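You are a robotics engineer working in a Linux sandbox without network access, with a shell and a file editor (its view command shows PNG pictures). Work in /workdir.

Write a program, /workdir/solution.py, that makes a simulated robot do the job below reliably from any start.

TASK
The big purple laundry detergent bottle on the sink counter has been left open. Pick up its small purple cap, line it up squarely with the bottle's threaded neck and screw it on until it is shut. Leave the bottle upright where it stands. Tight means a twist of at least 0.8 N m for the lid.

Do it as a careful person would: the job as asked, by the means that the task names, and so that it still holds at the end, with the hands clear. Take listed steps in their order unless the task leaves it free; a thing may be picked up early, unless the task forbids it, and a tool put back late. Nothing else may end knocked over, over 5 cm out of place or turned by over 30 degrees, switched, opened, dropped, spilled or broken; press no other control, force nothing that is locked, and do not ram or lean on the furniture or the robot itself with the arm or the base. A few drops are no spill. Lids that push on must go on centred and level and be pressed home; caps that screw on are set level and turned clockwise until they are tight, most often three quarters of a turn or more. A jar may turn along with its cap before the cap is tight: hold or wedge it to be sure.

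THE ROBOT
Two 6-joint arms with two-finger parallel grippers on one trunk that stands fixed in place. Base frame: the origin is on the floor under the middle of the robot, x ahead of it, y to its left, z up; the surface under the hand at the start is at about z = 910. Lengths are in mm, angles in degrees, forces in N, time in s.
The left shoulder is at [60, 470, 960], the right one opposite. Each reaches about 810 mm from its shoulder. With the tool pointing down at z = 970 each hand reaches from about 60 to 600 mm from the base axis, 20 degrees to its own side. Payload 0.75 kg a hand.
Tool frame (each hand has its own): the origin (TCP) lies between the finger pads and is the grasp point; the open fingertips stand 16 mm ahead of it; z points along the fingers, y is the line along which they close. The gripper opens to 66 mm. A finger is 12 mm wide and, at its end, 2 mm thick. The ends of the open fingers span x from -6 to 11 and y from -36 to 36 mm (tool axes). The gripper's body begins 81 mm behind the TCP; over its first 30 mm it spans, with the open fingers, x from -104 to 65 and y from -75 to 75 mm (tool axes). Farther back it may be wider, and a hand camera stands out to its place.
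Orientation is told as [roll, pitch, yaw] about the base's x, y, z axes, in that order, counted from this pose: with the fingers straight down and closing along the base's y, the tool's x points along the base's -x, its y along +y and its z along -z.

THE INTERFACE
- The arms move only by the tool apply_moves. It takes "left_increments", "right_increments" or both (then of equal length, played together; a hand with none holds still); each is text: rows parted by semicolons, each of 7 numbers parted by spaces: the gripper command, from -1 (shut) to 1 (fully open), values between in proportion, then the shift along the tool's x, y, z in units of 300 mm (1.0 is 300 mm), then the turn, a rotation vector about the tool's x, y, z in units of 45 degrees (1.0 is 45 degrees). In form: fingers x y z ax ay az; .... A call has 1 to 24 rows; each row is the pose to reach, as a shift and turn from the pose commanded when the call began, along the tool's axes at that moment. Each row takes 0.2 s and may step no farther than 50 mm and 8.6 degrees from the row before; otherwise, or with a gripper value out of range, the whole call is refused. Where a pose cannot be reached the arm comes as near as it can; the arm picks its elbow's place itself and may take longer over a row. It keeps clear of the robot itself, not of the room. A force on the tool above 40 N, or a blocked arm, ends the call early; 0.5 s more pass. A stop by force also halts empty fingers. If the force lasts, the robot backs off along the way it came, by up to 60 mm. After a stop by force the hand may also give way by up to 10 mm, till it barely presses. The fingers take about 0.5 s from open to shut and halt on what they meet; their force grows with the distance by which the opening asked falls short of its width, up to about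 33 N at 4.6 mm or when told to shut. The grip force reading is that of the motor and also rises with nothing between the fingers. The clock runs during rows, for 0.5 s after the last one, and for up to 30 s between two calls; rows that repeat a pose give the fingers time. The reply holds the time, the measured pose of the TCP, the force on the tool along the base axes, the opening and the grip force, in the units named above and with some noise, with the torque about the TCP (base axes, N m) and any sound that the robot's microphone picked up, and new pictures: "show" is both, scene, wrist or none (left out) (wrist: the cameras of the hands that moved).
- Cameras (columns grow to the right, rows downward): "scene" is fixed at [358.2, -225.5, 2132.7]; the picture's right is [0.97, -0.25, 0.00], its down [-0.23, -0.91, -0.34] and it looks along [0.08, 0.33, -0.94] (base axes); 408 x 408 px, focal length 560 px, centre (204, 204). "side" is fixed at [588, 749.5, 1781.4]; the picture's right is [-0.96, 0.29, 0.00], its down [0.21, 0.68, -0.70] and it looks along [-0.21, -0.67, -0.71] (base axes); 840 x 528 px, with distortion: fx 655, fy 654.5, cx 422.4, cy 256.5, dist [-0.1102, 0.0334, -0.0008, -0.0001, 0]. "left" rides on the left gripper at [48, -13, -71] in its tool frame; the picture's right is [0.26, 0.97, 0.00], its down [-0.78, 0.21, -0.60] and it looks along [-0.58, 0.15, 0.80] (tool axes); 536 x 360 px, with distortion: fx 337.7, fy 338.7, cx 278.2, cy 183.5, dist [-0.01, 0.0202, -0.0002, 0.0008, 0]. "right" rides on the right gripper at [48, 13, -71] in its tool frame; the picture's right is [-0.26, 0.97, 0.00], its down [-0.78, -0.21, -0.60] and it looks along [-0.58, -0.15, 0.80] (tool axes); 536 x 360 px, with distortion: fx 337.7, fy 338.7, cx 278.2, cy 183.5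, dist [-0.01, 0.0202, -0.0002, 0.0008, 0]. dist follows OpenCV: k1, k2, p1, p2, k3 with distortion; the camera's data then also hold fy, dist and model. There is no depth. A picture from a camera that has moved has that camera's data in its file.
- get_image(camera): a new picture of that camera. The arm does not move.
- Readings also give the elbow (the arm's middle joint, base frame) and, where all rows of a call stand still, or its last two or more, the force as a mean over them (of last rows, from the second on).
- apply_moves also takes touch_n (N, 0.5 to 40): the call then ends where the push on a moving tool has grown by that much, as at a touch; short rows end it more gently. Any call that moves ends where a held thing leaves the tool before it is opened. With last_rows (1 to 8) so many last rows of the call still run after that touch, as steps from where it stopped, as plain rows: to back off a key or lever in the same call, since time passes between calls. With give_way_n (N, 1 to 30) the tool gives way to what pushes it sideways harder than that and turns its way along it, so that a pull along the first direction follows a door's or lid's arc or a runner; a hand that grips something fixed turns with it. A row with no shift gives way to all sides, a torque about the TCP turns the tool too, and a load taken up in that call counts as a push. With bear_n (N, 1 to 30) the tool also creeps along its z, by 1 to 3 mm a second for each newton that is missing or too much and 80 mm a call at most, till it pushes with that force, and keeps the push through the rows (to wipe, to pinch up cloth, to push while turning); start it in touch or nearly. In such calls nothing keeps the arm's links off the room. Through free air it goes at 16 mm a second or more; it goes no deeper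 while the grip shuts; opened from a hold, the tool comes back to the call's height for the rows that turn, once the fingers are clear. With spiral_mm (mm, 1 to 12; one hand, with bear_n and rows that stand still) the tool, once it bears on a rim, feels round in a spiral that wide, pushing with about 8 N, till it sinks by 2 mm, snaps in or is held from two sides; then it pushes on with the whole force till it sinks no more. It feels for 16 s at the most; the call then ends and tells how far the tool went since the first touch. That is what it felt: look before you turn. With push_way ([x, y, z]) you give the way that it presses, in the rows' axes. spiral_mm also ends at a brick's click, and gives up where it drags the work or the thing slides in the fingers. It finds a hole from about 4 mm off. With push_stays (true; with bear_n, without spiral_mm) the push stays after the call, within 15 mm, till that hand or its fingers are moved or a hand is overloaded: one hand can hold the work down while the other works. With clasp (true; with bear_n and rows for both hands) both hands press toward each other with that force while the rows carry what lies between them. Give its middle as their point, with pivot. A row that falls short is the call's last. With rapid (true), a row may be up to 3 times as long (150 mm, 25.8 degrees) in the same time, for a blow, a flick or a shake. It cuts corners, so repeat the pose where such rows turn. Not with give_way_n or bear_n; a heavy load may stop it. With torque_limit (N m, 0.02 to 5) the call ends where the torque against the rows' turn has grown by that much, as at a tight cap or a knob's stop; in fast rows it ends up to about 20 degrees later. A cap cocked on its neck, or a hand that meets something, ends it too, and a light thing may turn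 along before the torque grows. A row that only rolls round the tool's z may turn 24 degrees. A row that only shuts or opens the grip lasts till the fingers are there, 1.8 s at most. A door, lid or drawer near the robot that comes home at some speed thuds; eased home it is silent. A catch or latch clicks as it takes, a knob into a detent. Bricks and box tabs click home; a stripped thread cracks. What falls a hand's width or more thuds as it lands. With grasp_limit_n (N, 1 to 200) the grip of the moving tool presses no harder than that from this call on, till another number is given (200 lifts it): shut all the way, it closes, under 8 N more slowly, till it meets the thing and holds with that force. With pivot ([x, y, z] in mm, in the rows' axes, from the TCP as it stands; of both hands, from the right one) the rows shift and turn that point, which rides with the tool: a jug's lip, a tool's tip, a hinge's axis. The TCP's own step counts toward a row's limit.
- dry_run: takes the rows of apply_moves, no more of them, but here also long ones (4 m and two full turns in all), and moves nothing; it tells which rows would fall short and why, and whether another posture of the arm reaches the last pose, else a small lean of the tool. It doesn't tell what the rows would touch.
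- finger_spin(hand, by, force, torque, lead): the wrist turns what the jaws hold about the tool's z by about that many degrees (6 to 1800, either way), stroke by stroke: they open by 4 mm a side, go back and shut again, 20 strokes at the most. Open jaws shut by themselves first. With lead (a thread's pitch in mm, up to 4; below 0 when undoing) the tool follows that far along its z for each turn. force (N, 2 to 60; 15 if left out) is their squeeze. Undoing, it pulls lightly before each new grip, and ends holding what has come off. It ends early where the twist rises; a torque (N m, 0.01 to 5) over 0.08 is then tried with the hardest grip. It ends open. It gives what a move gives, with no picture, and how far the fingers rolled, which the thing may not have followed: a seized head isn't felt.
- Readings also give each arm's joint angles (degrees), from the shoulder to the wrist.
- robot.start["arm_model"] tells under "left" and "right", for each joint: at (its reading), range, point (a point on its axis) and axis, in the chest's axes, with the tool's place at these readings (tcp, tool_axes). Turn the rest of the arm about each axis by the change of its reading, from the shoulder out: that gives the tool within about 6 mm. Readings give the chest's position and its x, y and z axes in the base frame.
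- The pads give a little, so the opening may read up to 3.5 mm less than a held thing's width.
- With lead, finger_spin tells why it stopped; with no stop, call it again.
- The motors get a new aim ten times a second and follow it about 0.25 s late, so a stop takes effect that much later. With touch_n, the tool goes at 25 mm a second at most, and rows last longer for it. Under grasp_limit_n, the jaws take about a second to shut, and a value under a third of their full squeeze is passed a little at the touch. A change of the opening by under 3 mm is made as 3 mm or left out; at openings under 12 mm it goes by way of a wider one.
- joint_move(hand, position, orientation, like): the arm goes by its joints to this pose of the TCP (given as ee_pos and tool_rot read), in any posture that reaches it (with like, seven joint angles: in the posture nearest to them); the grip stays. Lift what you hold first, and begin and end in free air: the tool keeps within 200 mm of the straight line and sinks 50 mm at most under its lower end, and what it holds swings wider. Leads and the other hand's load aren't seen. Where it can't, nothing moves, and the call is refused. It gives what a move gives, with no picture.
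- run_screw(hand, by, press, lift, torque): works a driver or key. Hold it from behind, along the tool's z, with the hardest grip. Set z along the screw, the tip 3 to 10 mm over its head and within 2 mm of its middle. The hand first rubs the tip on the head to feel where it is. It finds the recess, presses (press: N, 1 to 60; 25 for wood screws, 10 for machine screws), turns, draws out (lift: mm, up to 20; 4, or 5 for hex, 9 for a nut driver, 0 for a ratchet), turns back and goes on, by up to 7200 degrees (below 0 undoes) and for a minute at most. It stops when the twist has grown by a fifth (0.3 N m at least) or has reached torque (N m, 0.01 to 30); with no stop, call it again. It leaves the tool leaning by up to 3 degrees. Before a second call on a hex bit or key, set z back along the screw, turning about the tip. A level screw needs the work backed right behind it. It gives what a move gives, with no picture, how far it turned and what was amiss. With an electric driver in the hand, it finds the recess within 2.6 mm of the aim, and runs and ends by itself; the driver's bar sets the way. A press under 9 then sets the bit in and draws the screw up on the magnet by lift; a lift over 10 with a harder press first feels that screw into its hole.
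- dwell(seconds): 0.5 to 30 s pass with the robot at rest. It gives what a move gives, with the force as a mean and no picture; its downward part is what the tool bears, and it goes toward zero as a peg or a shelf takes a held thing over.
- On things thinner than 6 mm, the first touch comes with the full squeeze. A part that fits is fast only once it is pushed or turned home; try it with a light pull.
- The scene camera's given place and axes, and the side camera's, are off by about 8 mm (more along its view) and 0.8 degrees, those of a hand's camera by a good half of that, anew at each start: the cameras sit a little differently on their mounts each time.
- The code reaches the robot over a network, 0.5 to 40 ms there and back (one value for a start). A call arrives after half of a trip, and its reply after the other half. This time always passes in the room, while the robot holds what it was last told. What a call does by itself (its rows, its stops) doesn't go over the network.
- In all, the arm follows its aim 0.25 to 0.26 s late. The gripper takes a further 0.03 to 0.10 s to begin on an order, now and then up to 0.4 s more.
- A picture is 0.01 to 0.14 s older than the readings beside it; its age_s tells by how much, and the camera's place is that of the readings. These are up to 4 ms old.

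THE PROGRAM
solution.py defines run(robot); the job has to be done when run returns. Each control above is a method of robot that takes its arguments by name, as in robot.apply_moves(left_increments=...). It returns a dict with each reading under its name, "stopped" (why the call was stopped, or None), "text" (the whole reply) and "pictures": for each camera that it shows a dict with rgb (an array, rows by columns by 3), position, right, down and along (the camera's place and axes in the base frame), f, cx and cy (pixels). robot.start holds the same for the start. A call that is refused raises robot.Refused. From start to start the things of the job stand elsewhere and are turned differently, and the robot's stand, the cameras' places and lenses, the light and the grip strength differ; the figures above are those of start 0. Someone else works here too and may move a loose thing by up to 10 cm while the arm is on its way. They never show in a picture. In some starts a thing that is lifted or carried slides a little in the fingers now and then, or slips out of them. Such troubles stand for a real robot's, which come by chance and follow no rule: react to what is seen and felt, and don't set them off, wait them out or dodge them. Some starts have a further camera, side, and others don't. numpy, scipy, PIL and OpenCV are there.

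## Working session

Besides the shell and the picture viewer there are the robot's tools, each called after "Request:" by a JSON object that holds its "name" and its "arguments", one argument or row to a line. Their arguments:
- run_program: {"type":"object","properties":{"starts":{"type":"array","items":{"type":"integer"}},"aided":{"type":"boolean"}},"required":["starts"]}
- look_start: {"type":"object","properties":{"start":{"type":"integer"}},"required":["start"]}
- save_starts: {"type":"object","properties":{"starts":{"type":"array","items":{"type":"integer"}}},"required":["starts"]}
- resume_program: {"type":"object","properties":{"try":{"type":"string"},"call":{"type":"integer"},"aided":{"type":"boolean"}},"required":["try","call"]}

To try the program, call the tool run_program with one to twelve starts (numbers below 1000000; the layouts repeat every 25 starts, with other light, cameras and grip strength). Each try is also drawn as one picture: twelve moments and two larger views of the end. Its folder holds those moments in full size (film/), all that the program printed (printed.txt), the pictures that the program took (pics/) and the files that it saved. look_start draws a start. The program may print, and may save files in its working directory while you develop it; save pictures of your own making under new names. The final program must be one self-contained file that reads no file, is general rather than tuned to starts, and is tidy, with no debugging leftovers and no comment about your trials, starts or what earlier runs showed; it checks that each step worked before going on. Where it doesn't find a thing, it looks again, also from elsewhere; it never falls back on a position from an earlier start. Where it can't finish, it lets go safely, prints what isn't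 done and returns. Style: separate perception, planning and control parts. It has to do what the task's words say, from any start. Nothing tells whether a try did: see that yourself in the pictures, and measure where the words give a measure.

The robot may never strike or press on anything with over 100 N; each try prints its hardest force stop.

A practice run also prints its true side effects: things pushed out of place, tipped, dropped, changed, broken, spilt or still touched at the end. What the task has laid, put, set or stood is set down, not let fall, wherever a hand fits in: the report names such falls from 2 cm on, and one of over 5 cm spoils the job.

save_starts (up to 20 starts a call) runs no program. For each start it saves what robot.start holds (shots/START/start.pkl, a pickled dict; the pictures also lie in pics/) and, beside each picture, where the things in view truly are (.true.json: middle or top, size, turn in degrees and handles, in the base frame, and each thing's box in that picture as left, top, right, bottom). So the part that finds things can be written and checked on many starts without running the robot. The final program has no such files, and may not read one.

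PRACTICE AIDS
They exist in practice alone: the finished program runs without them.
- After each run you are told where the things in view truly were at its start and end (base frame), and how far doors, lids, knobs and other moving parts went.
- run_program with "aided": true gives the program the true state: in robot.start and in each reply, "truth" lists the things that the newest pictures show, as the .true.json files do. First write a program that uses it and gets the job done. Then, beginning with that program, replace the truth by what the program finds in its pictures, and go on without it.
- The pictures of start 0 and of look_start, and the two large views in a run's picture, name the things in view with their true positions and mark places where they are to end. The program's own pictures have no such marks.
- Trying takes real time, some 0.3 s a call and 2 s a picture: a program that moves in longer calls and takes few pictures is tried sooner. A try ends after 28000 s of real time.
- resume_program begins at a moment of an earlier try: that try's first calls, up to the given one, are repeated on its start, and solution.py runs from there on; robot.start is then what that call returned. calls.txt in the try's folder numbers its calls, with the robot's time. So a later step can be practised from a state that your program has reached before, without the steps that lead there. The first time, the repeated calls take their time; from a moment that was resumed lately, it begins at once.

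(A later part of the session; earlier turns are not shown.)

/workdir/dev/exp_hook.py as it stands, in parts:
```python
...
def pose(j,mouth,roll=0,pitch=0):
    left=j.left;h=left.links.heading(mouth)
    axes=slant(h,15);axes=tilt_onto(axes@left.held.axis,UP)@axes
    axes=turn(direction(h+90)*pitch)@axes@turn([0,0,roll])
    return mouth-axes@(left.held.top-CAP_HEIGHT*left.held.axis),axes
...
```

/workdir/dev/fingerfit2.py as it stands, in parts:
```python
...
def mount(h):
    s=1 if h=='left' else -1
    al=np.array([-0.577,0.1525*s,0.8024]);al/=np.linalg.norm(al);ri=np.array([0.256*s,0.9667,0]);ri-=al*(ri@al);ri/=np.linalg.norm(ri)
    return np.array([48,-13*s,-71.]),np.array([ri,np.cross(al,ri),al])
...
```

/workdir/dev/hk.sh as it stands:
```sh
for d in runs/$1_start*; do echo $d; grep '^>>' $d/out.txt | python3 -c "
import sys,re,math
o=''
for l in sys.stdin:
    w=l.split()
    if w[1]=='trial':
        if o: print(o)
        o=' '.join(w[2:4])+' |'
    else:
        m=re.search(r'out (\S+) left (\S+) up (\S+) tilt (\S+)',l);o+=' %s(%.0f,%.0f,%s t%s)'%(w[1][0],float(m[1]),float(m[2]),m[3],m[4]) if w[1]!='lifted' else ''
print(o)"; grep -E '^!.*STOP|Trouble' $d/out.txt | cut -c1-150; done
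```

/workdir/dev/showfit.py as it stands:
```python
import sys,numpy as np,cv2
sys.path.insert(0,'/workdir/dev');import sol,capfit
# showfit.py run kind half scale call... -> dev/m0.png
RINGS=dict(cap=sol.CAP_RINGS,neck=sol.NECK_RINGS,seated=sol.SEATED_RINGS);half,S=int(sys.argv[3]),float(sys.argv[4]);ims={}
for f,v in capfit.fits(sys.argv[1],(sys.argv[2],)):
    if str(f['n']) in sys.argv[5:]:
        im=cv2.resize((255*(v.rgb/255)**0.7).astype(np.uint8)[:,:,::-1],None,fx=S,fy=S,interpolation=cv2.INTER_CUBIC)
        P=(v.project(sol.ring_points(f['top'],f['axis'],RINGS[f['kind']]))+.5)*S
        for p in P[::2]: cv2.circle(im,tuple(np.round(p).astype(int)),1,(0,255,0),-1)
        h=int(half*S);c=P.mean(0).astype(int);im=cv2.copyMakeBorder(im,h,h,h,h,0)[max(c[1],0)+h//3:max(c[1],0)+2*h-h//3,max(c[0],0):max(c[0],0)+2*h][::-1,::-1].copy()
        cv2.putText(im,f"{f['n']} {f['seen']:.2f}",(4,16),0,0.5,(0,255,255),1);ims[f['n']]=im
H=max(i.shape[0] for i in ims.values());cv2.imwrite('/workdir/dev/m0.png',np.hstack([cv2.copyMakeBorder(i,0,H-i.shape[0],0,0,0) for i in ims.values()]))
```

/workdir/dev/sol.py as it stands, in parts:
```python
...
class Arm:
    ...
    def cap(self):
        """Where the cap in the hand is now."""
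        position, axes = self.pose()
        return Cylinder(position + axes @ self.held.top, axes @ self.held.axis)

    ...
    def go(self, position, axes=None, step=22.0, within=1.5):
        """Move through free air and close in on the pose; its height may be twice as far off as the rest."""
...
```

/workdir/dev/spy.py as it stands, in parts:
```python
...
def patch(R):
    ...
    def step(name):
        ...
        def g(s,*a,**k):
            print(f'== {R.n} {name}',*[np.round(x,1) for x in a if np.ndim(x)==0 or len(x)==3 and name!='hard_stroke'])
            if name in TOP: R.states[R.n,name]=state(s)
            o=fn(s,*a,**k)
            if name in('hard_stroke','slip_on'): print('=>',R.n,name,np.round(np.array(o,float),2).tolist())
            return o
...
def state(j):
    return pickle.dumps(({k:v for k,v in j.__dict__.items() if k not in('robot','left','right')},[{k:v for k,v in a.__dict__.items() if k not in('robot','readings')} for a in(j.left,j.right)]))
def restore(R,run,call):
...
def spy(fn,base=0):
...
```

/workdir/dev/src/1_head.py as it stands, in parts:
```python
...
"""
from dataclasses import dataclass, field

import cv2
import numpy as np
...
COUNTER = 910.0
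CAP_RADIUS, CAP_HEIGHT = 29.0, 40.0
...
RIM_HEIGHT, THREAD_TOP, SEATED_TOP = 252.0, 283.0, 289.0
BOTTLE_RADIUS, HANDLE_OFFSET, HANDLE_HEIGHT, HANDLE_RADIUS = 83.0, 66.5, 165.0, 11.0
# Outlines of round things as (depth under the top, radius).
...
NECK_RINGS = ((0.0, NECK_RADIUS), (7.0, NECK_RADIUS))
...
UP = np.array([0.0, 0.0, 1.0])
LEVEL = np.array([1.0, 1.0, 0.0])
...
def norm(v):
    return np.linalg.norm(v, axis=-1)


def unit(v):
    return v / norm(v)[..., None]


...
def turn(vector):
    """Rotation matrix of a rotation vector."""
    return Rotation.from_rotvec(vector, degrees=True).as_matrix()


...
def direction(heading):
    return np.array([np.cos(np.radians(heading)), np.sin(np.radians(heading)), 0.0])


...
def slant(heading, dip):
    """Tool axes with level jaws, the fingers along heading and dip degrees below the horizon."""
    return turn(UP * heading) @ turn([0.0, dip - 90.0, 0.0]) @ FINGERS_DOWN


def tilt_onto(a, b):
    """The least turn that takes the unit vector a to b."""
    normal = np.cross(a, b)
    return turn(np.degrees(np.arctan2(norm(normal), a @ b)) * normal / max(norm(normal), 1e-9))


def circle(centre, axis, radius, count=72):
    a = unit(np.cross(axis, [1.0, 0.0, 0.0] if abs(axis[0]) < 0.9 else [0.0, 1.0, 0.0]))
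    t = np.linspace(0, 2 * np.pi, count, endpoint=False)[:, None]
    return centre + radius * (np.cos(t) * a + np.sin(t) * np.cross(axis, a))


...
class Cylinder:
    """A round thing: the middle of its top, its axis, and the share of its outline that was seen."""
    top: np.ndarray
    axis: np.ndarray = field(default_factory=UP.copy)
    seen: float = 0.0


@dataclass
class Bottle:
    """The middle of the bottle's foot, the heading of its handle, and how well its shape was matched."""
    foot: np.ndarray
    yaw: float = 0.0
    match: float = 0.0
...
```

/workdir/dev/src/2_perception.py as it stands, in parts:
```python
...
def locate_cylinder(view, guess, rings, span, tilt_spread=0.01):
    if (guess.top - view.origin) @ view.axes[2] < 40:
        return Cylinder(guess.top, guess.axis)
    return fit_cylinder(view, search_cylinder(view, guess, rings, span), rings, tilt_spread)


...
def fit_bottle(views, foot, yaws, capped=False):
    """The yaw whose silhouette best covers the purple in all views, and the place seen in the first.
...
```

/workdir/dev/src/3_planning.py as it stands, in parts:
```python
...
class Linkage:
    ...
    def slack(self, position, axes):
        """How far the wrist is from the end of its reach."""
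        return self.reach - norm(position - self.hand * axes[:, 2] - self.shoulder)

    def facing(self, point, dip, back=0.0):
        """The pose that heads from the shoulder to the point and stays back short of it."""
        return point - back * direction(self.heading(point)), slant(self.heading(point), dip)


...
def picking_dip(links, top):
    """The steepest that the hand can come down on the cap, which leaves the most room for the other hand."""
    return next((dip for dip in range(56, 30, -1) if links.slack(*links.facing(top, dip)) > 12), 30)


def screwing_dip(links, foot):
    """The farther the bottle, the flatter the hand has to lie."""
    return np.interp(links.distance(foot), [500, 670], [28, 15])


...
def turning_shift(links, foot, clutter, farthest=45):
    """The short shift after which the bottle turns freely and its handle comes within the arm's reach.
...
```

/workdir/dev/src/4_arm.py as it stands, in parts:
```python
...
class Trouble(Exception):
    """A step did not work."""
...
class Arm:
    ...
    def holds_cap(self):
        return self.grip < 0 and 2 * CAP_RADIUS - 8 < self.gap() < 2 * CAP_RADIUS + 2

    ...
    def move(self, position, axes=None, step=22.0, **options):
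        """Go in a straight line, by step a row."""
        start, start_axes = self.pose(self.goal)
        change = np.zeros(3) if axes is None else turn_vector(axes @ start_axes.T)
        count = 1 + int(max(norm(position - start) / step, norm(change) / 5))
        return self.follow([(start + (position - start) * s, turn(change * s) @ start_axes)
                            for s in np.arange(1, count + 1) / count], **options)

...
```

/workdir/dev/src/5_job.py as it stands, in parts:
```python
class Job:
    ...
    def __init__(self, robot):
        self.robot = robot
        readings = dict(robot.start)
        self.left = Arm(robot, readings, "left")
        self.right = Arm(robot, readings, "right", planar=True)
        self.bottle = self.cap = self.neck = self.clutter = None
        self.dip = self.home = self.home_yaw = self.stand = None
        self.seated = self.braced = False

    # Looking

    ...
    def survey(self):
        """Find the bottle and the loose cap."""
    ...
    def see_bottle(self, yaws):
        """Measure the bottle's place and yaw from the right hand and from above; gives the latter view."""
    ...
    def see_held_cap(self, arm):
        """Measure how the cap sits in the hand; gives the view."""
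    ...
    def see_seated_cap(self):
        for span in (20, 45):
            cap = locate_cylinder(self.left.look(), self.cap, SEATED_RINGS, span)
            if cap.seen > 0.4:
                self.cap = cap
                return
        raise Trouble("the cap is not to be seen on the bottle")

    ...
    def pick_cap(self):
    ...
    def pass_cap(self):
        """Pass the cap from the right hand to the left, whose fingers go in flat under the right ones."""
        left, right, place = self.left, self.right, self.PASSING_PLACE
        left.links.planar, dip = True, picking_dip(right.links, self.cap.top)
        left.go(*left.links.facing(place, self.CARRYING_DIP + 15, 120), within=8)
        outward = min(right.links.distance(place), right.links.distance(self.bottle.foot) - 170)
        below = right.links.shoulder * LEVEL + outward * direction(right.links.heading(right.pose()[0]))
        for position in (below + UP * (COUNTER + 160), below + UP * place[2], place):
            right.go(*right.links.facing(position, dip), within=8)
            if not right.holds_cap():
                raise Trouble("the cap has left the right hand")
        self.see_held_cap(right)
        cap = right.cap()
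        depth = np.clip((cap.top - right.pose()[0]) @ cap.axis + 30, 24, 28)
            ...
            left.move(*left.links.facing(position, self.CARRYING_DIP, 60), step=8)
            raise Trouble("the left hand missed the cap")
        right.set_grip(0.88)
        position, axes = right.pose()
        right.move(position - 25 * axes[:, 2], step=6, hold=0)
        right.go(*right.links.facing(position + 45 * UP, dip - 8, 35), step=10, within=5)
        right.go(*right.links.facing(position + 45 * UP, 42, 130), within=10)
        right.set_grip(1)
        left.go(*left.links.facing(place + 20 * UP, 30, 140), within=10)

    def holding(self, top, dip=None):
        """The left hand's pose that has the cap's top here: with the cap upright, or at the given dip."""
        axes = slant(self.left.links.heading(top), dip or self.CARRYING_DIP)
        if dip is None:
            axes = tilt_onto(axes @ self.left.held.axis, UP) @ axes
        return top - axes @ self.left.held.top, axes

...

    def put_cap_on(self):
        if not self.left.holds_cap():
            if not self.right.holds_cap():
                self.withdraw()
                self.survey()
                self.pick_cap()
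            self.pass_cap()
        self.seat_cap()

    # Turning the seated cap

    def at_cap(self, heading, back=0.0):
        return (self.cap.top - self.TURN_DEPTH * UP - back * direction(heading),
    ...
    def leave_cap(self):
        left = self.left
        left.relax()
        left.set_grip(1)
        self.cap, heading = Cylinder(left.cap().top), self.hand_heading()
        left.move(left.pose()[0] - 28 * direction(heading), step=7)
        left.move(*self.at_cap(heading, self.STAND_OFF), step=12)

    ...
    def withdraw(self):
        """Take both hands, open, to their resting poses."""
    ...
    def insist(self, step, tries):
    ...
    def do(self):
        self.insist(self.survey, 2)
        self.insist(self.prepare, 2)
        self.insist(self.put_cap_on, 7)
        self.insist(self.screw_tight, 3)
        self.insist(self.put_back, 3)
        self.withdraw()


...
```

```bash
cd /workdir; awk '/>> lifted/{n++} n==4' runs/026_start10/out.txt | grep -v '^l ' | cut -c1-170 | head -32
```

```text
>> lifted out 2.6 left 1.5 up 16 tilt 0 bottle [623.0, 149.0, 1051.0] 0 F [-21.  13. -14.]
#119 t174 l n7 p[541.3, 202.7, 1230.9] ypr[-29.3  21.2   0.7] F[ 16 -10  10] T[0.3, 0.36, 0.03] g55.4/33 q[29  2 80  0 30 -1] 
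g 119 l miss [0.1 1.7 0.1] lag [-0.1 -2.4 -1.3  0.1 -0.3 -0.1][ 0.1 -0.1 -0.3 -0.   0.1  0.2]
#120 t176 l n5 p[511.0, 218.1, 1193.1] ypr[-29.3  21.5   0. ] F[14 -8  8] T[0.2, 0.37, 0.02] g55.4/33 q[29 -6 95  0 22  0] 
g 120 l miss [ 0.4 -0.5 -0.9] lag [-0.1 -2.6 -1.3  0.1 -0.3 -0.1][ 0.1 -0.1 -0.2 -0.   0.1  0.3]
#121 t177 l n1 p[510.9, 218.2, 1193.0] ypr[-29.3  21.5   0. ] F[14 -7  6] T[0.19, 0.37, -0.02] g55.4/33 q[29 -6 95  0 22  0] show=wrist
T 121 lau [623, 149, 1051] y-112 t0 lid [509, 214, 1192] y125 t4 rel -123
v 121 left cap [ 513.7  215.2 1213.9] moved[-0.9  0.6 -4. ] tilt[-2.8  1.9] seen 0.65 err[4.7 1.2 1.9]
v 121 left neck [ 627.4  125.5 1190.3] moved[-0.7 -0.9 -0. ] tilt[0. 0.] seen 0.27 err[  4.4 -23.5  28.3]
#122 t178 l n6 p[556.3, 170.5, 1219.6] ypr[-31.1  24.9  -0. ] F[-15  10 -12] T[-0.18, -0.37, -0.01] g55.4/33 q[31  9 71  0 36  0] 
g 122 l miss [0.4 0.  0.1] lag [-0.1 -2.6 -1.2  0.1 -0.3 -0.1][ 0.2 -0.1 -0.2 -0.   0.1  0.3]
#123 t179 l n1 p[556.4, 170.4, 1219.8] ypr[-31.1  24.8  -0. ] F[-14   9 -11] T[-0.2, -0.39, 0.03] g55.4/33 q[31  9 71  0 36  0] show=wrist
T 123 lau [623, 149, 1051] y-112 t0 lid [554, 167, 1218] y123 t1 rel -125
v 123 left cap [ 559.6  167.  1240.6] moved[ 0. -0. -0.] tilt[0.1 0.3] seen 0.73 err[5.6 0.  2.6]
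v 123 left neck [ 624.2  120.3 1187. ] moved[0. 0. 0.] tilt[0. 0.] seen 0.00 err[  1.2 -28.7  25. ]
>> trial roll -5 8 low -95 held [-12.6   0.3  -1.1] [-52.8   0.3 -22.3]
#124 t181 l n5 p[561.9, 160.1, 1264.2] ypr[-31.7  25.    0.2] F[-14  10 -14] T[-0.3, -0.28, -0.04] g55.4/32 q[32 14 54  0 47  0] 
g 124 l miss [ 0.  -0.3  1. ] lag [-0.1 -2.6 -0.9  0.1 -0.3 -0.2][ 0.1 -0.2 -0.2 -0.  -0.2  0.3]
#125 t183 l n8 p[604.1, 112.8, 1257.1] ypr[-45.8  24.1  25.8] F[-1  2  2] T[-0.05, -0.2, 0.06] g55.4/33 q[ 33  34  23   0  57 -28] 
#126 t184 l n3 p[604.2, 112.1, 1254.8] ypr[-45.9  24.3  25.7] F[ 3 -1  7] T[0.3, 0.33, 0.04] g55.4/33 q[ 33  34  24   0  57 -28] 
g 126 l miss [-1.7  0.9  0.5] lag [-0.1 -2.6 -2.8  0.1 -0.3 -0.2][ 0.1  1.1 -0.2 -0.   1.7  0.3]
T 127 lau [623, 149, 1051] y-112 t0 lid [603, 112, 1253] y112 t26 rel -136
>> above out 1.0 left -42.0 up 40 tilt 26 bottle [623.0, 149.0, 1051.0] 0 F [ 3. -1.  7.]
#128 t187 l n12 p[604.7, 111.6, 1226.2] ypr[-46.3  25.   25.7] F[ 26 -17  16] T[0.19, 0.42, -0.08] g55.4/33 q[ 33  28  40   0  47 -29] 
T 129 lau [623, 149, 1051] y-112 t0 lid [604, 111, 1225] y112 t26 rel -136
>> down [-5.5 -6.3 -8. ] out 2.3 left -42.4 up 12 tilt 26 bottle [623.0, 149.0, 1051.0] 0 F [ 26. -17.  16.]
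#130 t189 l n9 p[612.9, 112.1, 1209.3] ypr[-46.5  26.   25.3] F[-8  4  2] T[0.23, 0.49, 0.0] g55.4/33 q[ 33  29  41   0  46 -29] 
T 131 lau [623, 149, 1051] y-112 t0 lid [612, 112, 1208] y113 t26 rel -135
>> pulled [  2.4  -5.7 -25. ] out 8.8 left -37.6 up -5 tilt 26 bottle [623.0, 149.0, 1051.0] 0 F [-8.  4.  2.]
#132 t193 l n17 p[617.1, 127.6, 1222.8] ypr[-31.6  24.7   0.2] F[ 22 -14  11] T[0.0, 0.01, 0.0] g55.4/33 q[32 28 41  0 46  0] 
T 133 lau [623, 149, 1051] y-112 t0 lid [614, 125, 1221] y123 t1 rel -125
>> level [ -0.2   0.7 -14.1] out 4.1 left -25.3 up 8 tilt 1 bottle [623.0, 149.0, 1051.0] 0 F [ 22. -14.  11.]
```

```bash
cd /workdir; grep -h ">> trial" runs/026_start{10,4,5,15}/out.txt | cut -c1-90;  awk '/>> lifted/{n++} n==3' runs/026_start10/out.txt | grep -E '^(#|>>|!|T)' | cut -c1-140 | tail -16
```

```text
>> trial roll 0 8 low -94 held [-24.8   0.4  -2.1] [-55.1   0.5 -15.8]
>> trial roll 3 8 low -95 held [-19.7   0.3  -2.6] [-53.9   0.3 -19.5]
>> trial roll -3 8 low -94 held [-21.    0.5  -0.8] [-55.2   0.4 -15.3]
>> trial roll 5 8 low -95 held [-16.8   0.2  -1.4] [-54.1   0.2 -19. ]
>> trial roll -5 8 low -95 held [-12.6   0.3  -1.1] [-52.8   0.3 -22.3]
>> trial roll 0 8 low -93 held [-28.3   0.7  -1.7] [-55.5   0.6 -14. ]
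>> trial roll 3 8 low -93 held [-28.7   0.5  -0.9] [-55.9   0.1 -12.8]
>> trial roll -3 8 low -93 held [-28.8   0.5  -0.7] [-55.9   0.  -12.4]
>> trial roll 5 8 low -93 held [-28.9   0.5  -0.6] [-56.    0.1 -12.2]
>> trial roll -5 8 low -93 held [-29.2   0.4   0.4] [-56.4  -0.1 -10.3]
>> trial roll 0 8 low -94 held [-23.    0.8  -1.8] [-54.9   0.7 -16.3]
>> trial roll 3 8 low -94 held [-22.9   0.6  -2. ] [-54.7   0.2 -16.9]
>> trial roll -3 8 low -94 held [-23.1   0.6  -1.8] [-54.9   0.2 -16.6]
>> trial roll 5 8 low -95 held [-18.9   0.3  -2.9] [-53.6  -0.1 -20.3]
>> trial roll -5 8 low -95 held [-18.9   0.3  -2.9] [-53.6  -0.  -20.2]
>> trial roll 0 8 low -94 held [-28.1   0.1  -1.9] [-55.2  -0.1 -15.3]
>> trial roll 3 8 low -93 held [-28.4  -0.1  -0.7] [-55.7  -0.4 -13.4]
>> trial roll -3 8 low -93 held [-29.   -0.2   1. ] [-56.3  -0.6 -10.5]
>> trial roll 5 8 low -92 held [-29.2  -0.3   1.8] [-56.6  -0.7  -9.2]
>> trial roll -5 8 low -92 held [-29.7  -0.4   3.8] [-57.   -1.   -5.6]
>> trial roll 5 8 low -95 held [-16.8   0.2  -1.4] [-54.1   0.2 -19. ]
#108 t159 l n5 p[564.4, 190.8, 1236.0] ypr[-29.1  21.4   0.9] F[-16   7 -11] T[-0.13, -0.39, 0.01] g55.4/33 q[29  7 72 -1 33  0] 
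#109 t161 l n9 p[618.8, 138.4, 1227.5] ypr[-41.6  21.3  26. ] F[-22  14 -14] T[-0.28, -0.28, -0.03] g55.4/33 q[ 31  24  48   0  39 -28] 
T 110 lau [622, 152, 1051] y-115 t0 lid [617, 137, 1230] y117 t26 rel -128
>> above out 3.0 left -15.5 up 17 tilt 26 bottle [622.0, 152.0, 1051.0] 0 F [-22.  14. -14.]
#111 t164 l n12 p[615.2, 138.4, 1208.4] ypr[-41.7  20.5  26.7] F[ 19 -11  12] T[0.21, 0.39, 0.04] g55.4/33 q[ 31  22  57   0  32 -29] 
T 112 lau [622, 152, 1051] y-115 t0 lid [614, 136, 1211] y117 t27 rel -128
>> down [-7.4 -6.1  0.6] out 0.9 left -17.9 up -2 tilt 27 bottle [622.0, 152.0, 1051.0] 0 F [ 19. -11.  12.]
#113 t166 l n8 p[622.1, 143.3, 1202.0] ypr[-40.9  20.5  26.3] F[ 0 -2  9] T[0.07, -0.01, 0.06] g55.4/33 q[ 30  22  57   0  31 -28] 
T 114 lau [624, 150, 1052] y-115 t1 lid [621, 141, 1205] y117 t26 rel -128
>> pulled [-0.6 -1.2 -5.9] out 1.8 left -9.3 up -8 tilt 26 bottle [624.0, 150.0, 1052.0] 1 F [-0. -2.  9.]
#115 t170 l n16 p[627.1, 152.3, 1192.7] ypr[-29.3  21.5   0.1] F[10 -7  0] T[-0.03, -0.24, 0.0] g55.4/33 q[29 22 58  0 31  0] 
T 116 lau [623, 149, 1052] y-112 t0 lid [625, 149, 1195] y125 t0 rel -123
>> level [ -1.4  -0.1 -17.7] out 1.7 left 1.0 up -18 tilt 0 bottle [623.0, 149.0, 1052.0] 0 F [10. -7.  0.]
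#117 t172 l n9 p[628.4, 151.6, 1227.1] ypr[-29.2  21.4   0.1] F[-21  13 -14] T[-0.25, -0.3, -0.01] g55.4/33 q[29 25 47  0 40  0] 
T 118 lau [623, 149, 1051] y-112 t0 lid [626, 149, 1229] y125 t0 rel -123
```

```bash
cd /workdir
python3 - <<'E'
p='dev/src/5_job.py';s=open(p).read()
a=s.index("    def holding(self, top, dip=None):");b=s.index("    def put_cap_on(self):")
s=s[:a]+'''    def holding(self, mouth, tip=0.0):
        """The left hand's pose that has the cap's mouth here, level or with its far edge tipped down."""
        heading, held = self.left.links.heading(mouth), self.left.held
        axes = slant(heading, self.CARRYING_DIP)
        axes = turn(tip * direction(heading + 90)) @ tilt_onto(axes @ held.axis, UP) @ axes
        return mouth - axes @ held.mouth, axes

    def find_neck(self):
        """Look at the neck from two distances, just under the held cap; gives the middle of the thread's top."""
        left = self.left
        necks = [Cylinder(self.bottle.foot * LEVEL + UP * (COUNTER + RIM_HEIGHT))]
        for distance, span in ((215, 35), (165, 10)):
            aimed_at = necks[-1].top
            axes = self.holding(aimed_at)[1]
            left.go(peering_place(left.mount[0], left.held, axes, aimed_at, distance), axes, within=3)
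            necks.append(locate_cylinder(self.see_held_cap(left), necks[-1], NECK_RINGS, span))
            if necks[-1].seen < 0.65:
                raise Trouble("the neck is not to be seen")
        if norm(necks[2].top - necks[1].top) > 6:
            raise Trouble("the two looks at the neck do not agree")
        return necks[2].top + UP * (THREAD_TOP - RIM_HEIGHT)

    def sunk(self, thread):
        """How far the held cap has gone down over the thread."""
        return thread[2] - self.left.cap().mouth[2]

    def slip_on(self, thread):
        """Hook the cap's far edge behind the neck, draw it level and lower it; tells whether it went down."""
        left, out = self.left, direction(self.left.links.heading(thread))
        left.go(*self.holding(thread + 20 * UP - 70 * out), within=4)
        for _ in range(4):
            over = thread + 14 * UP + 5 * out
            tip = next((t for t in range(12, -6, -1) if left.links.slack(*self.holding(over, t)) > -2), -6)
            beyond = out * np.clip(0.6 * tip, -5, 5)
            left.go(*self.holding(thread + 14 * UP + beyond, tip), step=12, within=1)
            self.see_held_cap(left)
            if norm((left.cap().mouth - thread - beyond) * LEVEL) < 1.5:
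                break
        left.move(*self.holding(thread - 5 * UP + beyond, tip), step=3, loaded=True)
        left.move(*self.holding(thread - 8 * UP - 0.4 * beyond, tip), step=1.5, loaded=True)
        if self.sunk(thread) < 1.5:
            return False
        left.move(*self.holding(thread - 16 * UP), step=1.5, loaded=True)
        if self.sunk(thread) < 6:
            return False
        left.move(*self.holding(left.cap().mouth * LEVEL + UP * (thread[2] - SEAT_DEPTH - 6)), step=3, loaded=True)
        self.see_held_cap(left)
        return self.sunk(thread) > SEAT_DEPTH - 10

    def seat_cap(self):
        """Set the cap over the neck and leave it there; plan where the bottle can be turned and held."""
        left = self.left
        overhead = self.see_bottle(np.arange(0, 360, 10))
        thread = self.find_neck()
        if self.home is None:
            self.home, self.home_yaw = thread, self.bottle.yaw
            clutter = self.clutter - fit_bottle([overhead], self.bottle.foot, [self.bottle.yaw]).foot
            self.stand = thread + turning_shift(self.right.links, self.bottle.foot, clutter)
        if not self.slip_on(thread + next(self.sidesteps) * direction(left.links.heading(thread) + 90)):
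            left.move(left.pose()[0] + UP * (self.sunk(thread) + 22), step=4, loaded=True)
            left.go(*self.holding(thread + 22 * UP - 100 * direction(left.links.heading(thread))), within=6)
            raise Trouble("the cap did not go over the neck")
        self.seated, self.dip = True, screwing_dip(left.links, self.bottle.foot)
        self.leave_cap()

'''+s[b:]
s=s.replace("        self.seated = self.braced = False\n","        self.seated = self.braced = False\n        self.sidesteps = cycle((0.0, 0.0, 2.0, -2.0, 0.0, 3.5, -3.5))\n")
s=s.replace('''        left.links.planar, dip = True, picking_dip(right.links, self.cap.top)
        left.go(*left.links.facing(place, self.CARRYING_DIP + 15, 120), within=8)
''','''        dip = picking_dip(right.links, self.cap.top)
''')
s=s.replace('''    def put_cap_on(self):
        if not self.left.holds_cap():
            if not self.right.holds_cap():
                self.withdraw()
                self.survey()
                self.pick_cap()
            self.pass_cap()
''','''    def put_cap_on(self):
        left = self.left
        left.links.planar = True
        if not left.holds_cap():
            if not self.right.holds_cap():
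                self.withdraw()
                self.survey()
            left.go(*left.links.facing(self.PASSING_PLACE, self.CARRYING_DIP + 15, 120), within=8)
            if not self.right.holds_cap():
                self.pick_cap()
            self.pass_cap()
''')
s=s.replace("self.insist(self.put_cap_on, 7)","self.insist(self.put_cap_on, 12)")
s=s.replace('''        left.go(*left.links.facing(place + 20 * UP, 30, 140), within=10)
''','''        left.go(*left.links.facing(place + 20 * UP, 30, 140), within=10)
        self.see_held_cap(left)
''')
open(p,'w').write(s)
p='dev/src/1_head.py';s=open(p).read()
s=s.replace("from dataclasses import dataclass, field\n","from dataclasses import dataclass, field\nfrom itertools import cycle\n")
s=s.replace("BOTTLE_RADIUS, HANDLE_OFFSET","SEAT_DEPTH = THREAD_TOP + CAP_HEIGHT - SEATED_TOP\nBOTTLE_RADIUS, HANDLE_OFFSET",1)
s=s.replace('''    seen: float = 0.0

''','''    seen: float = 0.0

    @property
    def mouth(self):
        """The middle of a cap's open end."""
        return self.top - CAP_HEIGHT * self.axis

''',1)
open(p,'w').write(s)
p='dev/src/3_planning.py';s=open(p).read()
s=s.replace('''def screwing_dip(''','''def peering_place(camera, held, axes, neck, distance):
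    """Where the hand has to be for its camera to see the neck, from that distance, just under the held cap."""
    edge = (circle(held.mouth, held.axis, CAP_RADIUS) - camera) @ axes.T
    slope = (edge[:, 2] / norm(edge * LEVEL)).min() - 0.045
    return neck - distance * (unit(edge.mean(0) * LEVEL) + slope * UP) - axes @ camera


def screwing_dip(''')
open(p,'w').write(s)
p='dev/spy.py';s=open(p).read()
s=s.replace("""            if name in('hard_stroke','slip_on'): print""","""            if name=='slip_on': print('=> sunk %.1f held'%s.sunk(a[0]),s.left.held.top,s.left.held.axis*57.3)
            if name in('hard_stroke','slip_on'): print""")
s=s.replace("if k not in('robot','left','right')}","if k not in('robot','left','right','sidesteps')}")
open(p,'w').write(s)
E
bash dev/build.sh; cat > dev/exp_seat.py <<'E'
import sys
sys.path.insert(0,'/workdir/dev')
import spy,sol
def f(R):
    j=sol.Job(R);j.insist(j.survey,2);j.insist(j.prepare,2);j.insist(j.put_cap_on,5);j.see_seated_cap()
run=spy.spy(f)
E
cp dev/exp_seat.py solution.py; cat > dev/sum.sh <<'E'
for d in $(ls -d runs/$1_start* | sort -V); do echo "${d#runs/}: $(grep -E '^=>|^!.*STOP|Trouble|Error|Not done|^== end' $d/out.txt | cut -c1-${2:-110} | sed 's/  */ /g' | tr '\n' ';') $(grep '^T ' $d/out.txt | tail -1)"; done
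E
```

```text
(no output)
```

Request:
{"name": "run_program", "arguments": {
  "starts": [4,9,10,11,12,13,16,17,18,19,20,21],
  "aided": true
}}

```text
start 4: the program ran to its end; ended at 117 s after 73 calls; force stops 0; side effects: none; picture: runs/027_start4/film.png
truly, at the start (base frame, mm): laundry detergent middle [667.0, 181.0, 1051.0], turned 128.0 degrees; dish cloth middle [530.0, -590.0, 911.0], its own corners [[709.0, -717.0, 911.0], [660.0, -421.0, 911.0], [359.0, -465.0, 911.0], [411.0, -764.0, 911.0]], 100% lying open; dinner plate middle [510.0, -200.0, 920.0], turned 90.0 degrees; kitchen roll middle [650.0, -710.0, 1026.0], turned 90.0 degrees
truly, at the end (base frame, mm): laundry detergent middle [666.0, 182.0, 1051.0], turned 128.0 degrees; lid middle [666.0, 182.0, 1179.0], turned 131.0 degrees; sponge middle [450.0, 70.0, 926.0]; dinner plate middle [510.0, -200.0, 920.0], turned 90.0 degrees; mug middle [758.0, -16.0, 958.0], turned 130.0 degrees; dishwasher power button middle [339.0, 0.0, 771.0], slid to -0.0 (shut 0.0, open 2.0); dishwasher program dial middle [330.0, -60.0, 777.0], turned to 0.0 degrees (shut 0.0, open 240.0); candles drawer middle [846.0, 365.0, 1500.0], slid to 0.0 (shut 0.0, open 95.0); tap spout middle [789.0, 595.0, 1182.0], turned to 0.0 degrees (shut 0.0, open 60.0)
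truly, parts that move: tap spout turns from 0 (shut) to 60 (open) degrees: 0 at the start, 0 to 0 on the way, 0 at the end; dishwasher program dial turns from 0 (shut) to 240 (open) degrees: 0 at the start, 0 to 0 on the way, 0 at the end; dishwasher power button slides from 0 (shut) to 2 (open) mm: -0 at the start, -0 to -0 on the way, -0 at the end; candles drawer slides from 0 (shut) to 95 (open) mm: 0 at the start, 0 to 0 on the way, 0 at the end; tap lever turns from 0 (shut) to 40 (open) degrees: 0 at the start, 0 to 0 on the way, 0 at the end

start 9: the program ran to its end; ended at 159 s after 108 calls; force stops 0; side effects: none; picture: runs/027_start9/film.png
truly, at the start (base frame, mm): laundry detergent middle [586.0, 117.0, 1051.0], turned -5.0 degrees; dish cloth middle [480.0, -640.0, 911.0], its own corners [[659.0, -767.0, 911.0], [610.0, -471.0, 911.0], [309.0, -515.0, 911.0], [361.0, -814.0, 911.0]], 100% lying open; dinner plate middle [460.0, -250.0, 920.0], turned 90.0 degrees; kitchen roll middle [600.0, -760.0, 1026.0], turned 90.0 degrees; tap spout middle [739.0, 545.0, 1182.0], turned to 0.0 degrees (shut 0.0, open 60.0)
truly, at the end (base frame, mm): laundry detergent middle [583.0, 117.0, 1051.0], turned -7.0 degrees; lid middle [583.0, 117.0, 1179.0], turned 118.0 degrees; sponge middle [400.0, 20.0, 926.0]; dinner plate middle [460.0, -250.0, 920.0], turned 90.0 degrees; mug middle [708.0, -66.0, 958.0], turned 130.0 degrees; dishwasher program dial middle [280.0, -110.0, 777.0], turned to 0.0 degrees (shut 0.0, open 240.0); candles drawer middle [796.0, 315.0, 1500.0], slid to 0.0 (shut 0.0, open 95.0); tap spout middle [739.0, 545.0, 1182.0], turned to 0.0 degrees (shut 0.0, open 60.0)
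truly, parts that move: tap spout turns from 0 (shut) to 60 (open) degrees: 0 at the start, 0 to 0 on the way, 0 at the end; dishwasher program dial turns from 0 (shut) to 240 (open) degrees: 0 at the start, 0 to 0 on the way, 0 at the end; candles drawer slides from 0 (shut) to 95 (open) mm: 0 at the start, 0 to 0 on the way, 0 at the end

start 10: the program ran to its end; ended at 139 s after 92 calls; force stops 0; side effects: none; picture: runs/027_start10/film.png
truly, at the start (base frame, mm): laundry detergent middle [620.0, 150.0, 1051.0], turned -118.0 degrees; dish cloth middle [480.0, -640.0, 911.0], its own corners [[659.0, -767.0, 911.0], [610.0, -471.0, 911.0], [309.0, -515.0, 911.0], [361.0, -814.0, 911.0]], 100% lying open; dinner plate middle [460.0, -250.0, 920.0], turned 90.0 degrees; kitchen roll middle [600.0, -760.0, 1026.0], turned 90.0 degrees; tap spout middle [739.0, 545.0, 1182.0], turned to 0.0 degrees (shut 0.0, open 60.0)
truly, at the end (base frame, mm): laundry detergent middle [618.0, 151.0, 1051.0], turned -118.0 degrees; lid middle [618.0, 151.0, 1179.0], turned 125.0 degrees; sponge middle [400.0, 20.0, 926.0]; dinner plate middle [460.0, -250.0, 920.0], turned 90.0 degrees; mug middle [708.0, -66.0, 958.0], turned 130.0 degrees; dishwasher power button middle [289.0, -50.0, 771.0], slid to -0.0 (shut 0.0, open 2.0); dishwasher program dial middle [280.0, -110.0, 777.0], turned to 0.0 degrees (shut 0.0, open 240.0); tap spout middle [739.0, 545.0, 1182.0], turned to 0.0 degrees (shut 0.0, open 60.0); candles drawer middle [796.0, 315.0, 1500.0], slid to 0.0 (shut 0.0, open 95.0); tap lever middle [817.0, 485.0, 982.0], turned to 0.0 degrees (shut 0.0, open 40.0)
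truly, parts that move: tap spout turns from 0 (shut) to 60 (open) degrees: 0 at the start, 0 to 0 on the way, 0 at the end; dishwasher program dial turns from 0 (shut) to 240 (open) degrees: 0 at the start, 0 to 0 on the way, 0 at the end; dishwasher power button slides from 0 (shut) to 2 (open) mm: -0 at the start, -0 to -0 on the way, -0 at the end; candles drawer slides from 0 (shut) to 95 (open) mm: 0 at the start, 0 to 0 on the way, 0 at the end; ginger drawer slides from 0 (shut) to 95 (open) mm: 0 at the start, 0 to 0 on the way, 0 at the end; bouillon drawer slides from 0 (shut) to 95 (open) mm: 0 at the start, 0 to 0 on the way, 0 at the end; tap lever turns from 0 (shut) to 40 (open) degrees: 0 at the start, 0 to 0 on the way, 0 at the end

start 11: the program ran to its end; ended at 102 s after 67 calls; force stops 0; side effects: none; picture: runs/027_start11/film.png
truly, at the start (base frame, mm): laundry detergent middle [469.0, 0.0, 1051.0], turned -56.0 degrees; dinner plate middle [460.0, -450.0, 920.0], turned 90.0 degrees; lid middle [520.0, -250.0, 930.0], turned 90.0 degrees; sponge middle [400.0, -180.0, 926.0]; dishwasher program dial middle [280.0, -310.0, 777.0], turned to 0.0 degrees (shut 0.0, open 240.0)
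truly, at the end (base frame, mm): laundry detergent middle [469.0, 0.0, 1051.0], turned -56.0 degrees; lid middle [469.0, 0.0, 1179.0], turned 130.0 degrees; sponge middle [400.0, -180.0, 926.0]; dishwasher program dial middle [280.0, -310.0, 777.0], turned to 0.0 degrees (shut 0.0, open 240.0); dinner plate middle [460.0, -450.0, 920.0], turned 90.0 degrees; tap spout middle [739.0, 345.0, 1182.0], turned to 0.0 degrees (shut 0.0, open 60.0)
truly, parts that move: dishwasher program dial turns from 0 (shut) to 240 (open) degrees: 0 at the start, 0 to 0 on the way, 0 at the end; tap spout turns from 0 (shut) to 60 (open) degrees: 0 at the start, 0 to 0 on the way, 0 at the end

start 12: the program ran to its end; ended at 116 s after 76 calls; force stops 0; side effects: none; picture: runs/027_start12/film.png
truly, at the start (base frame, mm): laundry detergent middle [528.0, 143.0, 1051.0], turned 109.0 degrees; dish cloth middle [480.0, -590.0, 911.0], its own corners [[659.0, -717.0, 911.0], [610.0, -421.0, 911.0], [309.0, -465.0, 911.0], [361.0, -764.0, 911.0]], 100% lying open; dinner plate middle [460.0, -200.0, 920.0], turned 90.0 degrees; kitchen roll middle [600.0, -710.0, 1026.0], turned 90.0 degrees
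truly, at the end (base frame, mm): laundry detergent middle [527.0, 144.0, 1051.0], turned 110.0 degrees; lid middle [527.0, 144.0, 1179.0], turned 119.0 degrees; sponge middle [400.0, 70.0, 926.0]; dinner plate middle [460.0, -200.0, 920.0], turned 90.0 degrees; dishwasher program dial middle [280.0, -60.0, 777.0], turned to 0.0 degrees (shut 0.0, open 240.0); mug middle [708.0, -16.0, 958.0], turned 130.0 degrees
truly, parts that move: tap spout turns from 0 (shut) to 60 (open) degrees: 0 at the start, 0 to 0 on the way, 0 at the end; dishwasher program dial turns from 0 (shut) to 240 (open) degrees: 0 at the start, 0 to 0 on the way, 0 at the end; candles drawer slides from 0 (shut) to 95 (open) mm: 0 at the start, 0 to 0 on the way, 0 at the end

start 13: the program ran to its end; ended at 210 s after 147 calls; force stops 1, the hardest at 40 N; side effects: detergent/cap is still touched; picture: runs/027_start13/film.png
truly, at the start (base frame, mm): laundry detergent middle [568.0, 209.0, 1051.0], turned -37.0 degrees; dish cloth middle [480.0, -640.0, 911.0], its own corners [[659.0, -767.0, 911.0], [610.0, -471.0, 911.0], [309.0, -515.0, 911.0], [361.0, -814.0, 911.0]], 100% lying open; dinner plate middle [460.0, -250.0, 920.0], turned 90.0 degrees; kitchen roll middle [600.0, -760.0, 1026.0], turned 90.0 degrees; tap spout middle [739.0, 545.0, 1182.0], turned to 0.0 degrees (shut 0.0, open 60.0)
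truly, at the end (base frame, mm): laundry detergent middle [567.0, 209.0, 1051.0], turned -37.0 degrees; lid middle [478.0, 249.0, 1238.0], turned 125.0 degrees; sponge middle [400.0, 20.0, 926.0]; dinner plate middle [460.0, -250.0, 920.0], turned 90.0 degrees; mug middle [708.0, -66.0, 958.0], turned 130.0 degrees; tap spout middle [739.0, 545.0, 1182.0], turned to 0.0 degrees (shut 0.0, open 60.0)
truly, parts that move: tap spout turns from 0 (shut) to 60 (open) degrees: 0 at the start, 0 to 0 on the way, 0 at the end; tap lever turns from 0 (shut) to 40 (open) degrees: 0 at the start, 0 to 0 on the way, 0 at the end; candles drawer slides from 0 (shut) to 95 (open) mm: 0 at the start, 0 to 0 on the way, 0 at the end; bouillon drawer slides from 0 (shut) to 95 (open) mm: 0 at the start, 0 to 0 on the way, 0 at the end
EXC Trouble('the cap did not go over the neck') at 147

start 16: the program ran to its end; ended at 123 s after 83 calls; force stops 0; side effects: none; picture: runs/027_start16/film.png
truly, at the start (base frame, mm): laundry detergent middle [564.0, 210.0, 1051.0], turned -156.0 degrees; dish cloth middle [480.0, -640.0, 911.0], its own corners [[659.0, -767.0, 911.0], [610.0, -471.0, 911.0], [309.0, -515.0, 911.0], [361.0, -814.0, 911.0]], 100% lying open; dinner plate middle [460.0, -250.0, 920.0], turned 90.0 degrees; kitchen roll middle [600.0, -760.0, 1026.0], turned 90.0 degrees; tap spout middle [739.0, 545.0, 1182.0], turned to 0.0 degrees (shut 0.0, open 60.0)
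truly, at the end (base frame, mm): laundry detergent middle [564.0, 210.0, 1051.0], turned -157.0 degrees; lid middle [564.0, 210.0, 1179.0], turned 128.0 degrees; sponge middle [400.0, 20.0, 926.0]; dinner plate middle [460.0, -250.0, 920.0], turned 90.0 degrees; mug middle [708.0, -66.0, 958.0], turned 130.0 degrees; tap spout middle [739.0, 545.0, 1182.0], turned to 0.0 degrees (shut 0.0, open 60.0); dishwasher program dial middle [280.0, -110.0, 777.0], turned to 0.0 degrees (shut 0.0, open 240.0); candles drawer middle [796.0, 315.0, 1500.0], slid to 0.0 (shut 0.0, open 95.0); tap lever middle [817.0, 485.0, 982.0], turned to 0.0 degrees (shut 0.0, open 40.0)
truly, parts that move: tap spout turns from 0 (shut) to 60 (open) degrees: 0 at the start, 0 to 0 on the way, 0 at the end; dishwasher program dial turns from 0 (shut) to 240 (open) degrees: 0 at the start, 0 to 0 on the way, 0 at the end; candles drawer slides from 0 (shut) to 95 (open) mm: 0 at the start, 0 to 0 on the way, 0 at the end; ginger drawer slides from 0 (shut) to 95 (open) mm: 0 at the start, 0 to 0 on the way, 0 at the end; tap lever turns from 0 (shut) to 40 (open) degrees: 0 at the start, 0 to 0 on the way, 0 at the end

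start 17: the program ran to its end; ended at 118 s after 77 calls; force stops 1, the hardest at 40 N; side effects: none; picture: runs/027_start17/film.png
truly, at the start (base frame, mm): laundry detergent middle [637.0, 208.0, 1051.0], turned 2.0 degrees; dish cloth middle [480.0, -640.0, 911.0], its own corners [[659.0, -767.0, 911.0], [610.0, -471.0, 911.0], [309.0, -515.0, 911.0], [361.0, -814.0, 911.0]], 100% lying open; dinner plate middle [460.0, -250.0, 920.0], turned 90.0 degrees; kitchen roll middle [600.0, -760.0, 1026.0], turned 90.0 degrees; tap spout middle [739.0, 545.0, 1182.0], turned to 0.0 degrees (shut 0.0, open 60.0)
truly, at the end (base frame, mm): laundry detergent middle [634.0, 209.0, 1051.0], turned 2.0 degrees; lid middle [634.0, 209.0, 1179.0], turned 130.0 degrees; sponge middle [400.0, 20.0, 926.0]; mug middle [708.0, -66.0, 958.0], turned 130.0 degrees; dinner plate middle [460.0, -250.0, 920.0], turned 90.0 degrees; tap spout middle [739.0, 545.0, 1182.0], turned to 0.0 degrees (shut 0.0, open 60.0); candles drawer middle [796.0, 315.0, 1500.0], slid to 0.0 (shut 0.0, open 95.0); tap lever middle [817.0, 485.0, 982.0], turned to 0.0 degrees (shut 0.0, open 40.0); bouillon drawer middle [796.0, 465.0, 1500.0], slid to 0.0 (shut 0.0, open 95.0)
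truly, parts that move: tap spout turns from 0 (shut) to 60 (open) degrees: 0 at the start, 0 to 0 on the way, 0 at the end; tap lever turns from 0 (shut) to 40 (open) degrees: 0 at the start, 0 to 0 on the way, 0 at the end; candles drawer slides from 0 (shut) to 95 (open) mm: 0 at the start, 0 to 0 on the way, 0 at the end; bouillon drawer slides from 0 (shut) to 95 (open) mm: 0 at the start, 0 to 0 on the way, 0 at the end; ginger drawer slides from 0 (shut) to 95 (open) mm: 0 at the start, 0 to 0 on the way, 0 at the end

start 18: the program ran to its end; ended at 92 s after 76 calls; force stops 1, the hardest at 46 N; side effects: detergent/cap is still touched; picture: runs/027_start18/film.png
truly, at the start (base frame, mm): laundry detergent middle [535.0, 273.0, 1051.0], turned -169.0 degrees; dish cloth middle [480.0, -590.0, 911.0], its own corners [[659.0, -717.0, 911.0], [610.0, -421.0, 911.0], [309.0, -465.0, 911.0], [361.0, -764.0, 911.0]], 100% lying open; dinner plate middle [460.0, -200.0, 920.0], turned 90.0 degrees; kitchen roll middle [600.0, -710.0, 1026.0], turned 90.0 degrees
truly, at the end (base frame, mm): laundry detergent middle [535.0, 273.0, 1051.0], turned -169.0 degrees; lid middle [355.0, 60.0, 1260.0], turned 81.0 degrees; sponge middle [400.0, 70.0, 926.0]; dinner plate middle [460.0, -200.0, 920.0], turned 90.0 degrees; mug middle [708.0, -16.0, 958.0], turned 130.0 degrees
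truly, parts that move: tap spout turns from 0 (shut) to 60 (open) degrees: 0 at the start, 0 to 0 on the way, 0 at the end
EXC Trouble('the right hand did not get to its place') at 63

start 19: the program ran to its end; ended at 116 s after 74 calls; force stops 0; side effects: none; picture: runs/027_start19/film.png
truly, at the start (base frame, mm): laundry detergent middle [587.0, 225.0, 1052.0], turned -13.0 degrees; dish cloth middle [480.0, -640.0, 911.0], its own corners [[659.0, -767.0, 911.0], [610.0, -471.0, 911.0], [309.0, -515.0, 911.0], [361.0, -814.0, 911.0]], 100% lying open; dinner plate middle [460.0, -250.0, 920.0], turned 90.0 degrees; kitchen roll middle [600.0, -760.0, 1026.0], turned 90.0 degrees; tap spout middle [739.0, 545.0, 1182.0], turned to 0.0 degrees (shut 0.0, open 60.0)
truly, at the end (base frame, mm): laundry detergent middle [588.0, 224.0, 1051.0], turned -13.0 degrees; lid middle [588.0, 224.0, 1179.0], turned 131.0 degrees; sponge middle [400.0, 20.0, 926.0]; tap spout middle [739.0, 545.0, 1182.0], turned to 0.0 degrees (shut 0.0, open 60.0); dinner plate middle [460.0, -250.0, 920.0], turned 90.0 degrees; mug middle [708.0, -66.0, 958.0], turned 130.0 degrees; dishwasher program dial middle [280.0, -110.0, 777.0], turned to 0.0 degrees (shut 0.0, open 240.0); tap lever middle [817.0, 485.0, 982.0], turned to 0.0 degrees (shut 0.0, open 40.0)
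truly, parts that move: tap spout turns from 0 (shut) to 60 (open) degrees: 0 at the start, 0 to 0 on the way, 0 at the end; dishwasher program dial turns from 0 (shut) to 240 (open) degrees: 0 at the start, 0 to 0 on the way, 0 at the end; tap lever turns from 0 (shut) to 40 (open) degrees: 0 at the start, 0 to 0 on the way, 0 at the end; candles drawer slides from 0 (shut) to 95 (open) mm: 0 at the start, 0 to 0 on the way, 0 at the end

start 20: the program ran to its end; ended at 153 s after 105 calls; force stops 0; side effects: detergent/cap is still touched; picture: runs/027_start20/film.png
truly, at the start (base frame, mm): laundry detergent middle [430.0, 152.0, 1052.0], turned 111.0 degrees; dinner plate middle [460.0, -300.0, 920.0], turned 90.0 degrees; dish cloth middle [480.0, -690.0, 911.0], its own corners [[659.0, -817.0, 911.0], [610.0, -521.0, 911.0], [309.0, -565.0, 911.0], [361.0, -864.0, 911.0]], 100% lying open; tap spout middle [739.0, 495.0, 1182.0], turned to 0.0 degrees (shut 0.0, open 60.0)
truly, at the end (base frame, mm): laundry detergent middle [430.0, 152.0, 1052.0], turned 111.0 degrees; lid middle [357.0, 219.0, 1237.0], turned 119.0 degrees; sponge middle [400.0, -30.0, 926.0]; dishwasher power button middle [289.0, -100.0, 771.0], slid to -0.0 (shut 0.0, open 2.0); dishwasher program dial middle [280.0, -160.0, 777.0], turned to 0.0 degrees (shut 0.0, open 240.0); dinner plate middle [460.0, -300.0, 920.0], turned 90.0 degrees
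truly, parts that move: tap spout turns from 0 (shut) to 60 (open) degrees: 0 at the start, 0 to 0 on the way, 0 at the end; dishwasher program dial turns from 0 (shut) to 240 (open) degrees: 0 at the start, 0 to 0 on the way, 0 at the end; dishwasher power button slides from 0 (shut) to 2 (open) mm: -0 at the start, -0 to -0 on the way, -0 at the end
EXC Trouble('the cap did not go over the neck') at 105

start 21: the program ran to its end; ended at 192 s after 127 calls; force stops 0; side effects: none; picture: runs/027_start21/film.png
truly, at the start (base frame, mm): laundry detergent middle [589.0, 217.0, 1051.0], turned 25.0 degrees; dish cloth middle [530.0, -590.0, 911.0], its own corners [[709.0, -717.0, 911.0], [660.0, -421.0, 911.0], [359.0, -465.0, 911.0], [411.0, -764.0, 911.0]], 100% lying open; dinner plate middle [510.0, -200.0, 920.0], turned 90.0 degrees; kitchen roll middle [650.0, -710.0, 1026.0], turned 90.0 degrees
truly, at the end (base frame, mm): laundry detergent middle [587.0, 217.0, 1051.0], turned 23.0 degrees; lid middle [587.0, 217.0, 1179.0], turned 129.0 degrees; sponge middle [450.0, 70.0, 926.0]; dinner plate middle [510.0, -200.0, 920.0], turned 90.0 degrees; mug middle [758.0, -16.0, 958.0], turned 130.0 degrees; tap spout middle [789.0, 595.0, 1182.0], turned to 0.0 degrees (shut 0.0, open 60.0)
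truly, parts that move: tap spout turns from 0 (shut) to 60 (open) degrees: 0 at the start, 0 to 0 on the way, 0 at the end; candles drawer slides from 0 (shut) to 95 (open) mm: 0 at the start, 0 to 0 on the way, 0 at the end
```

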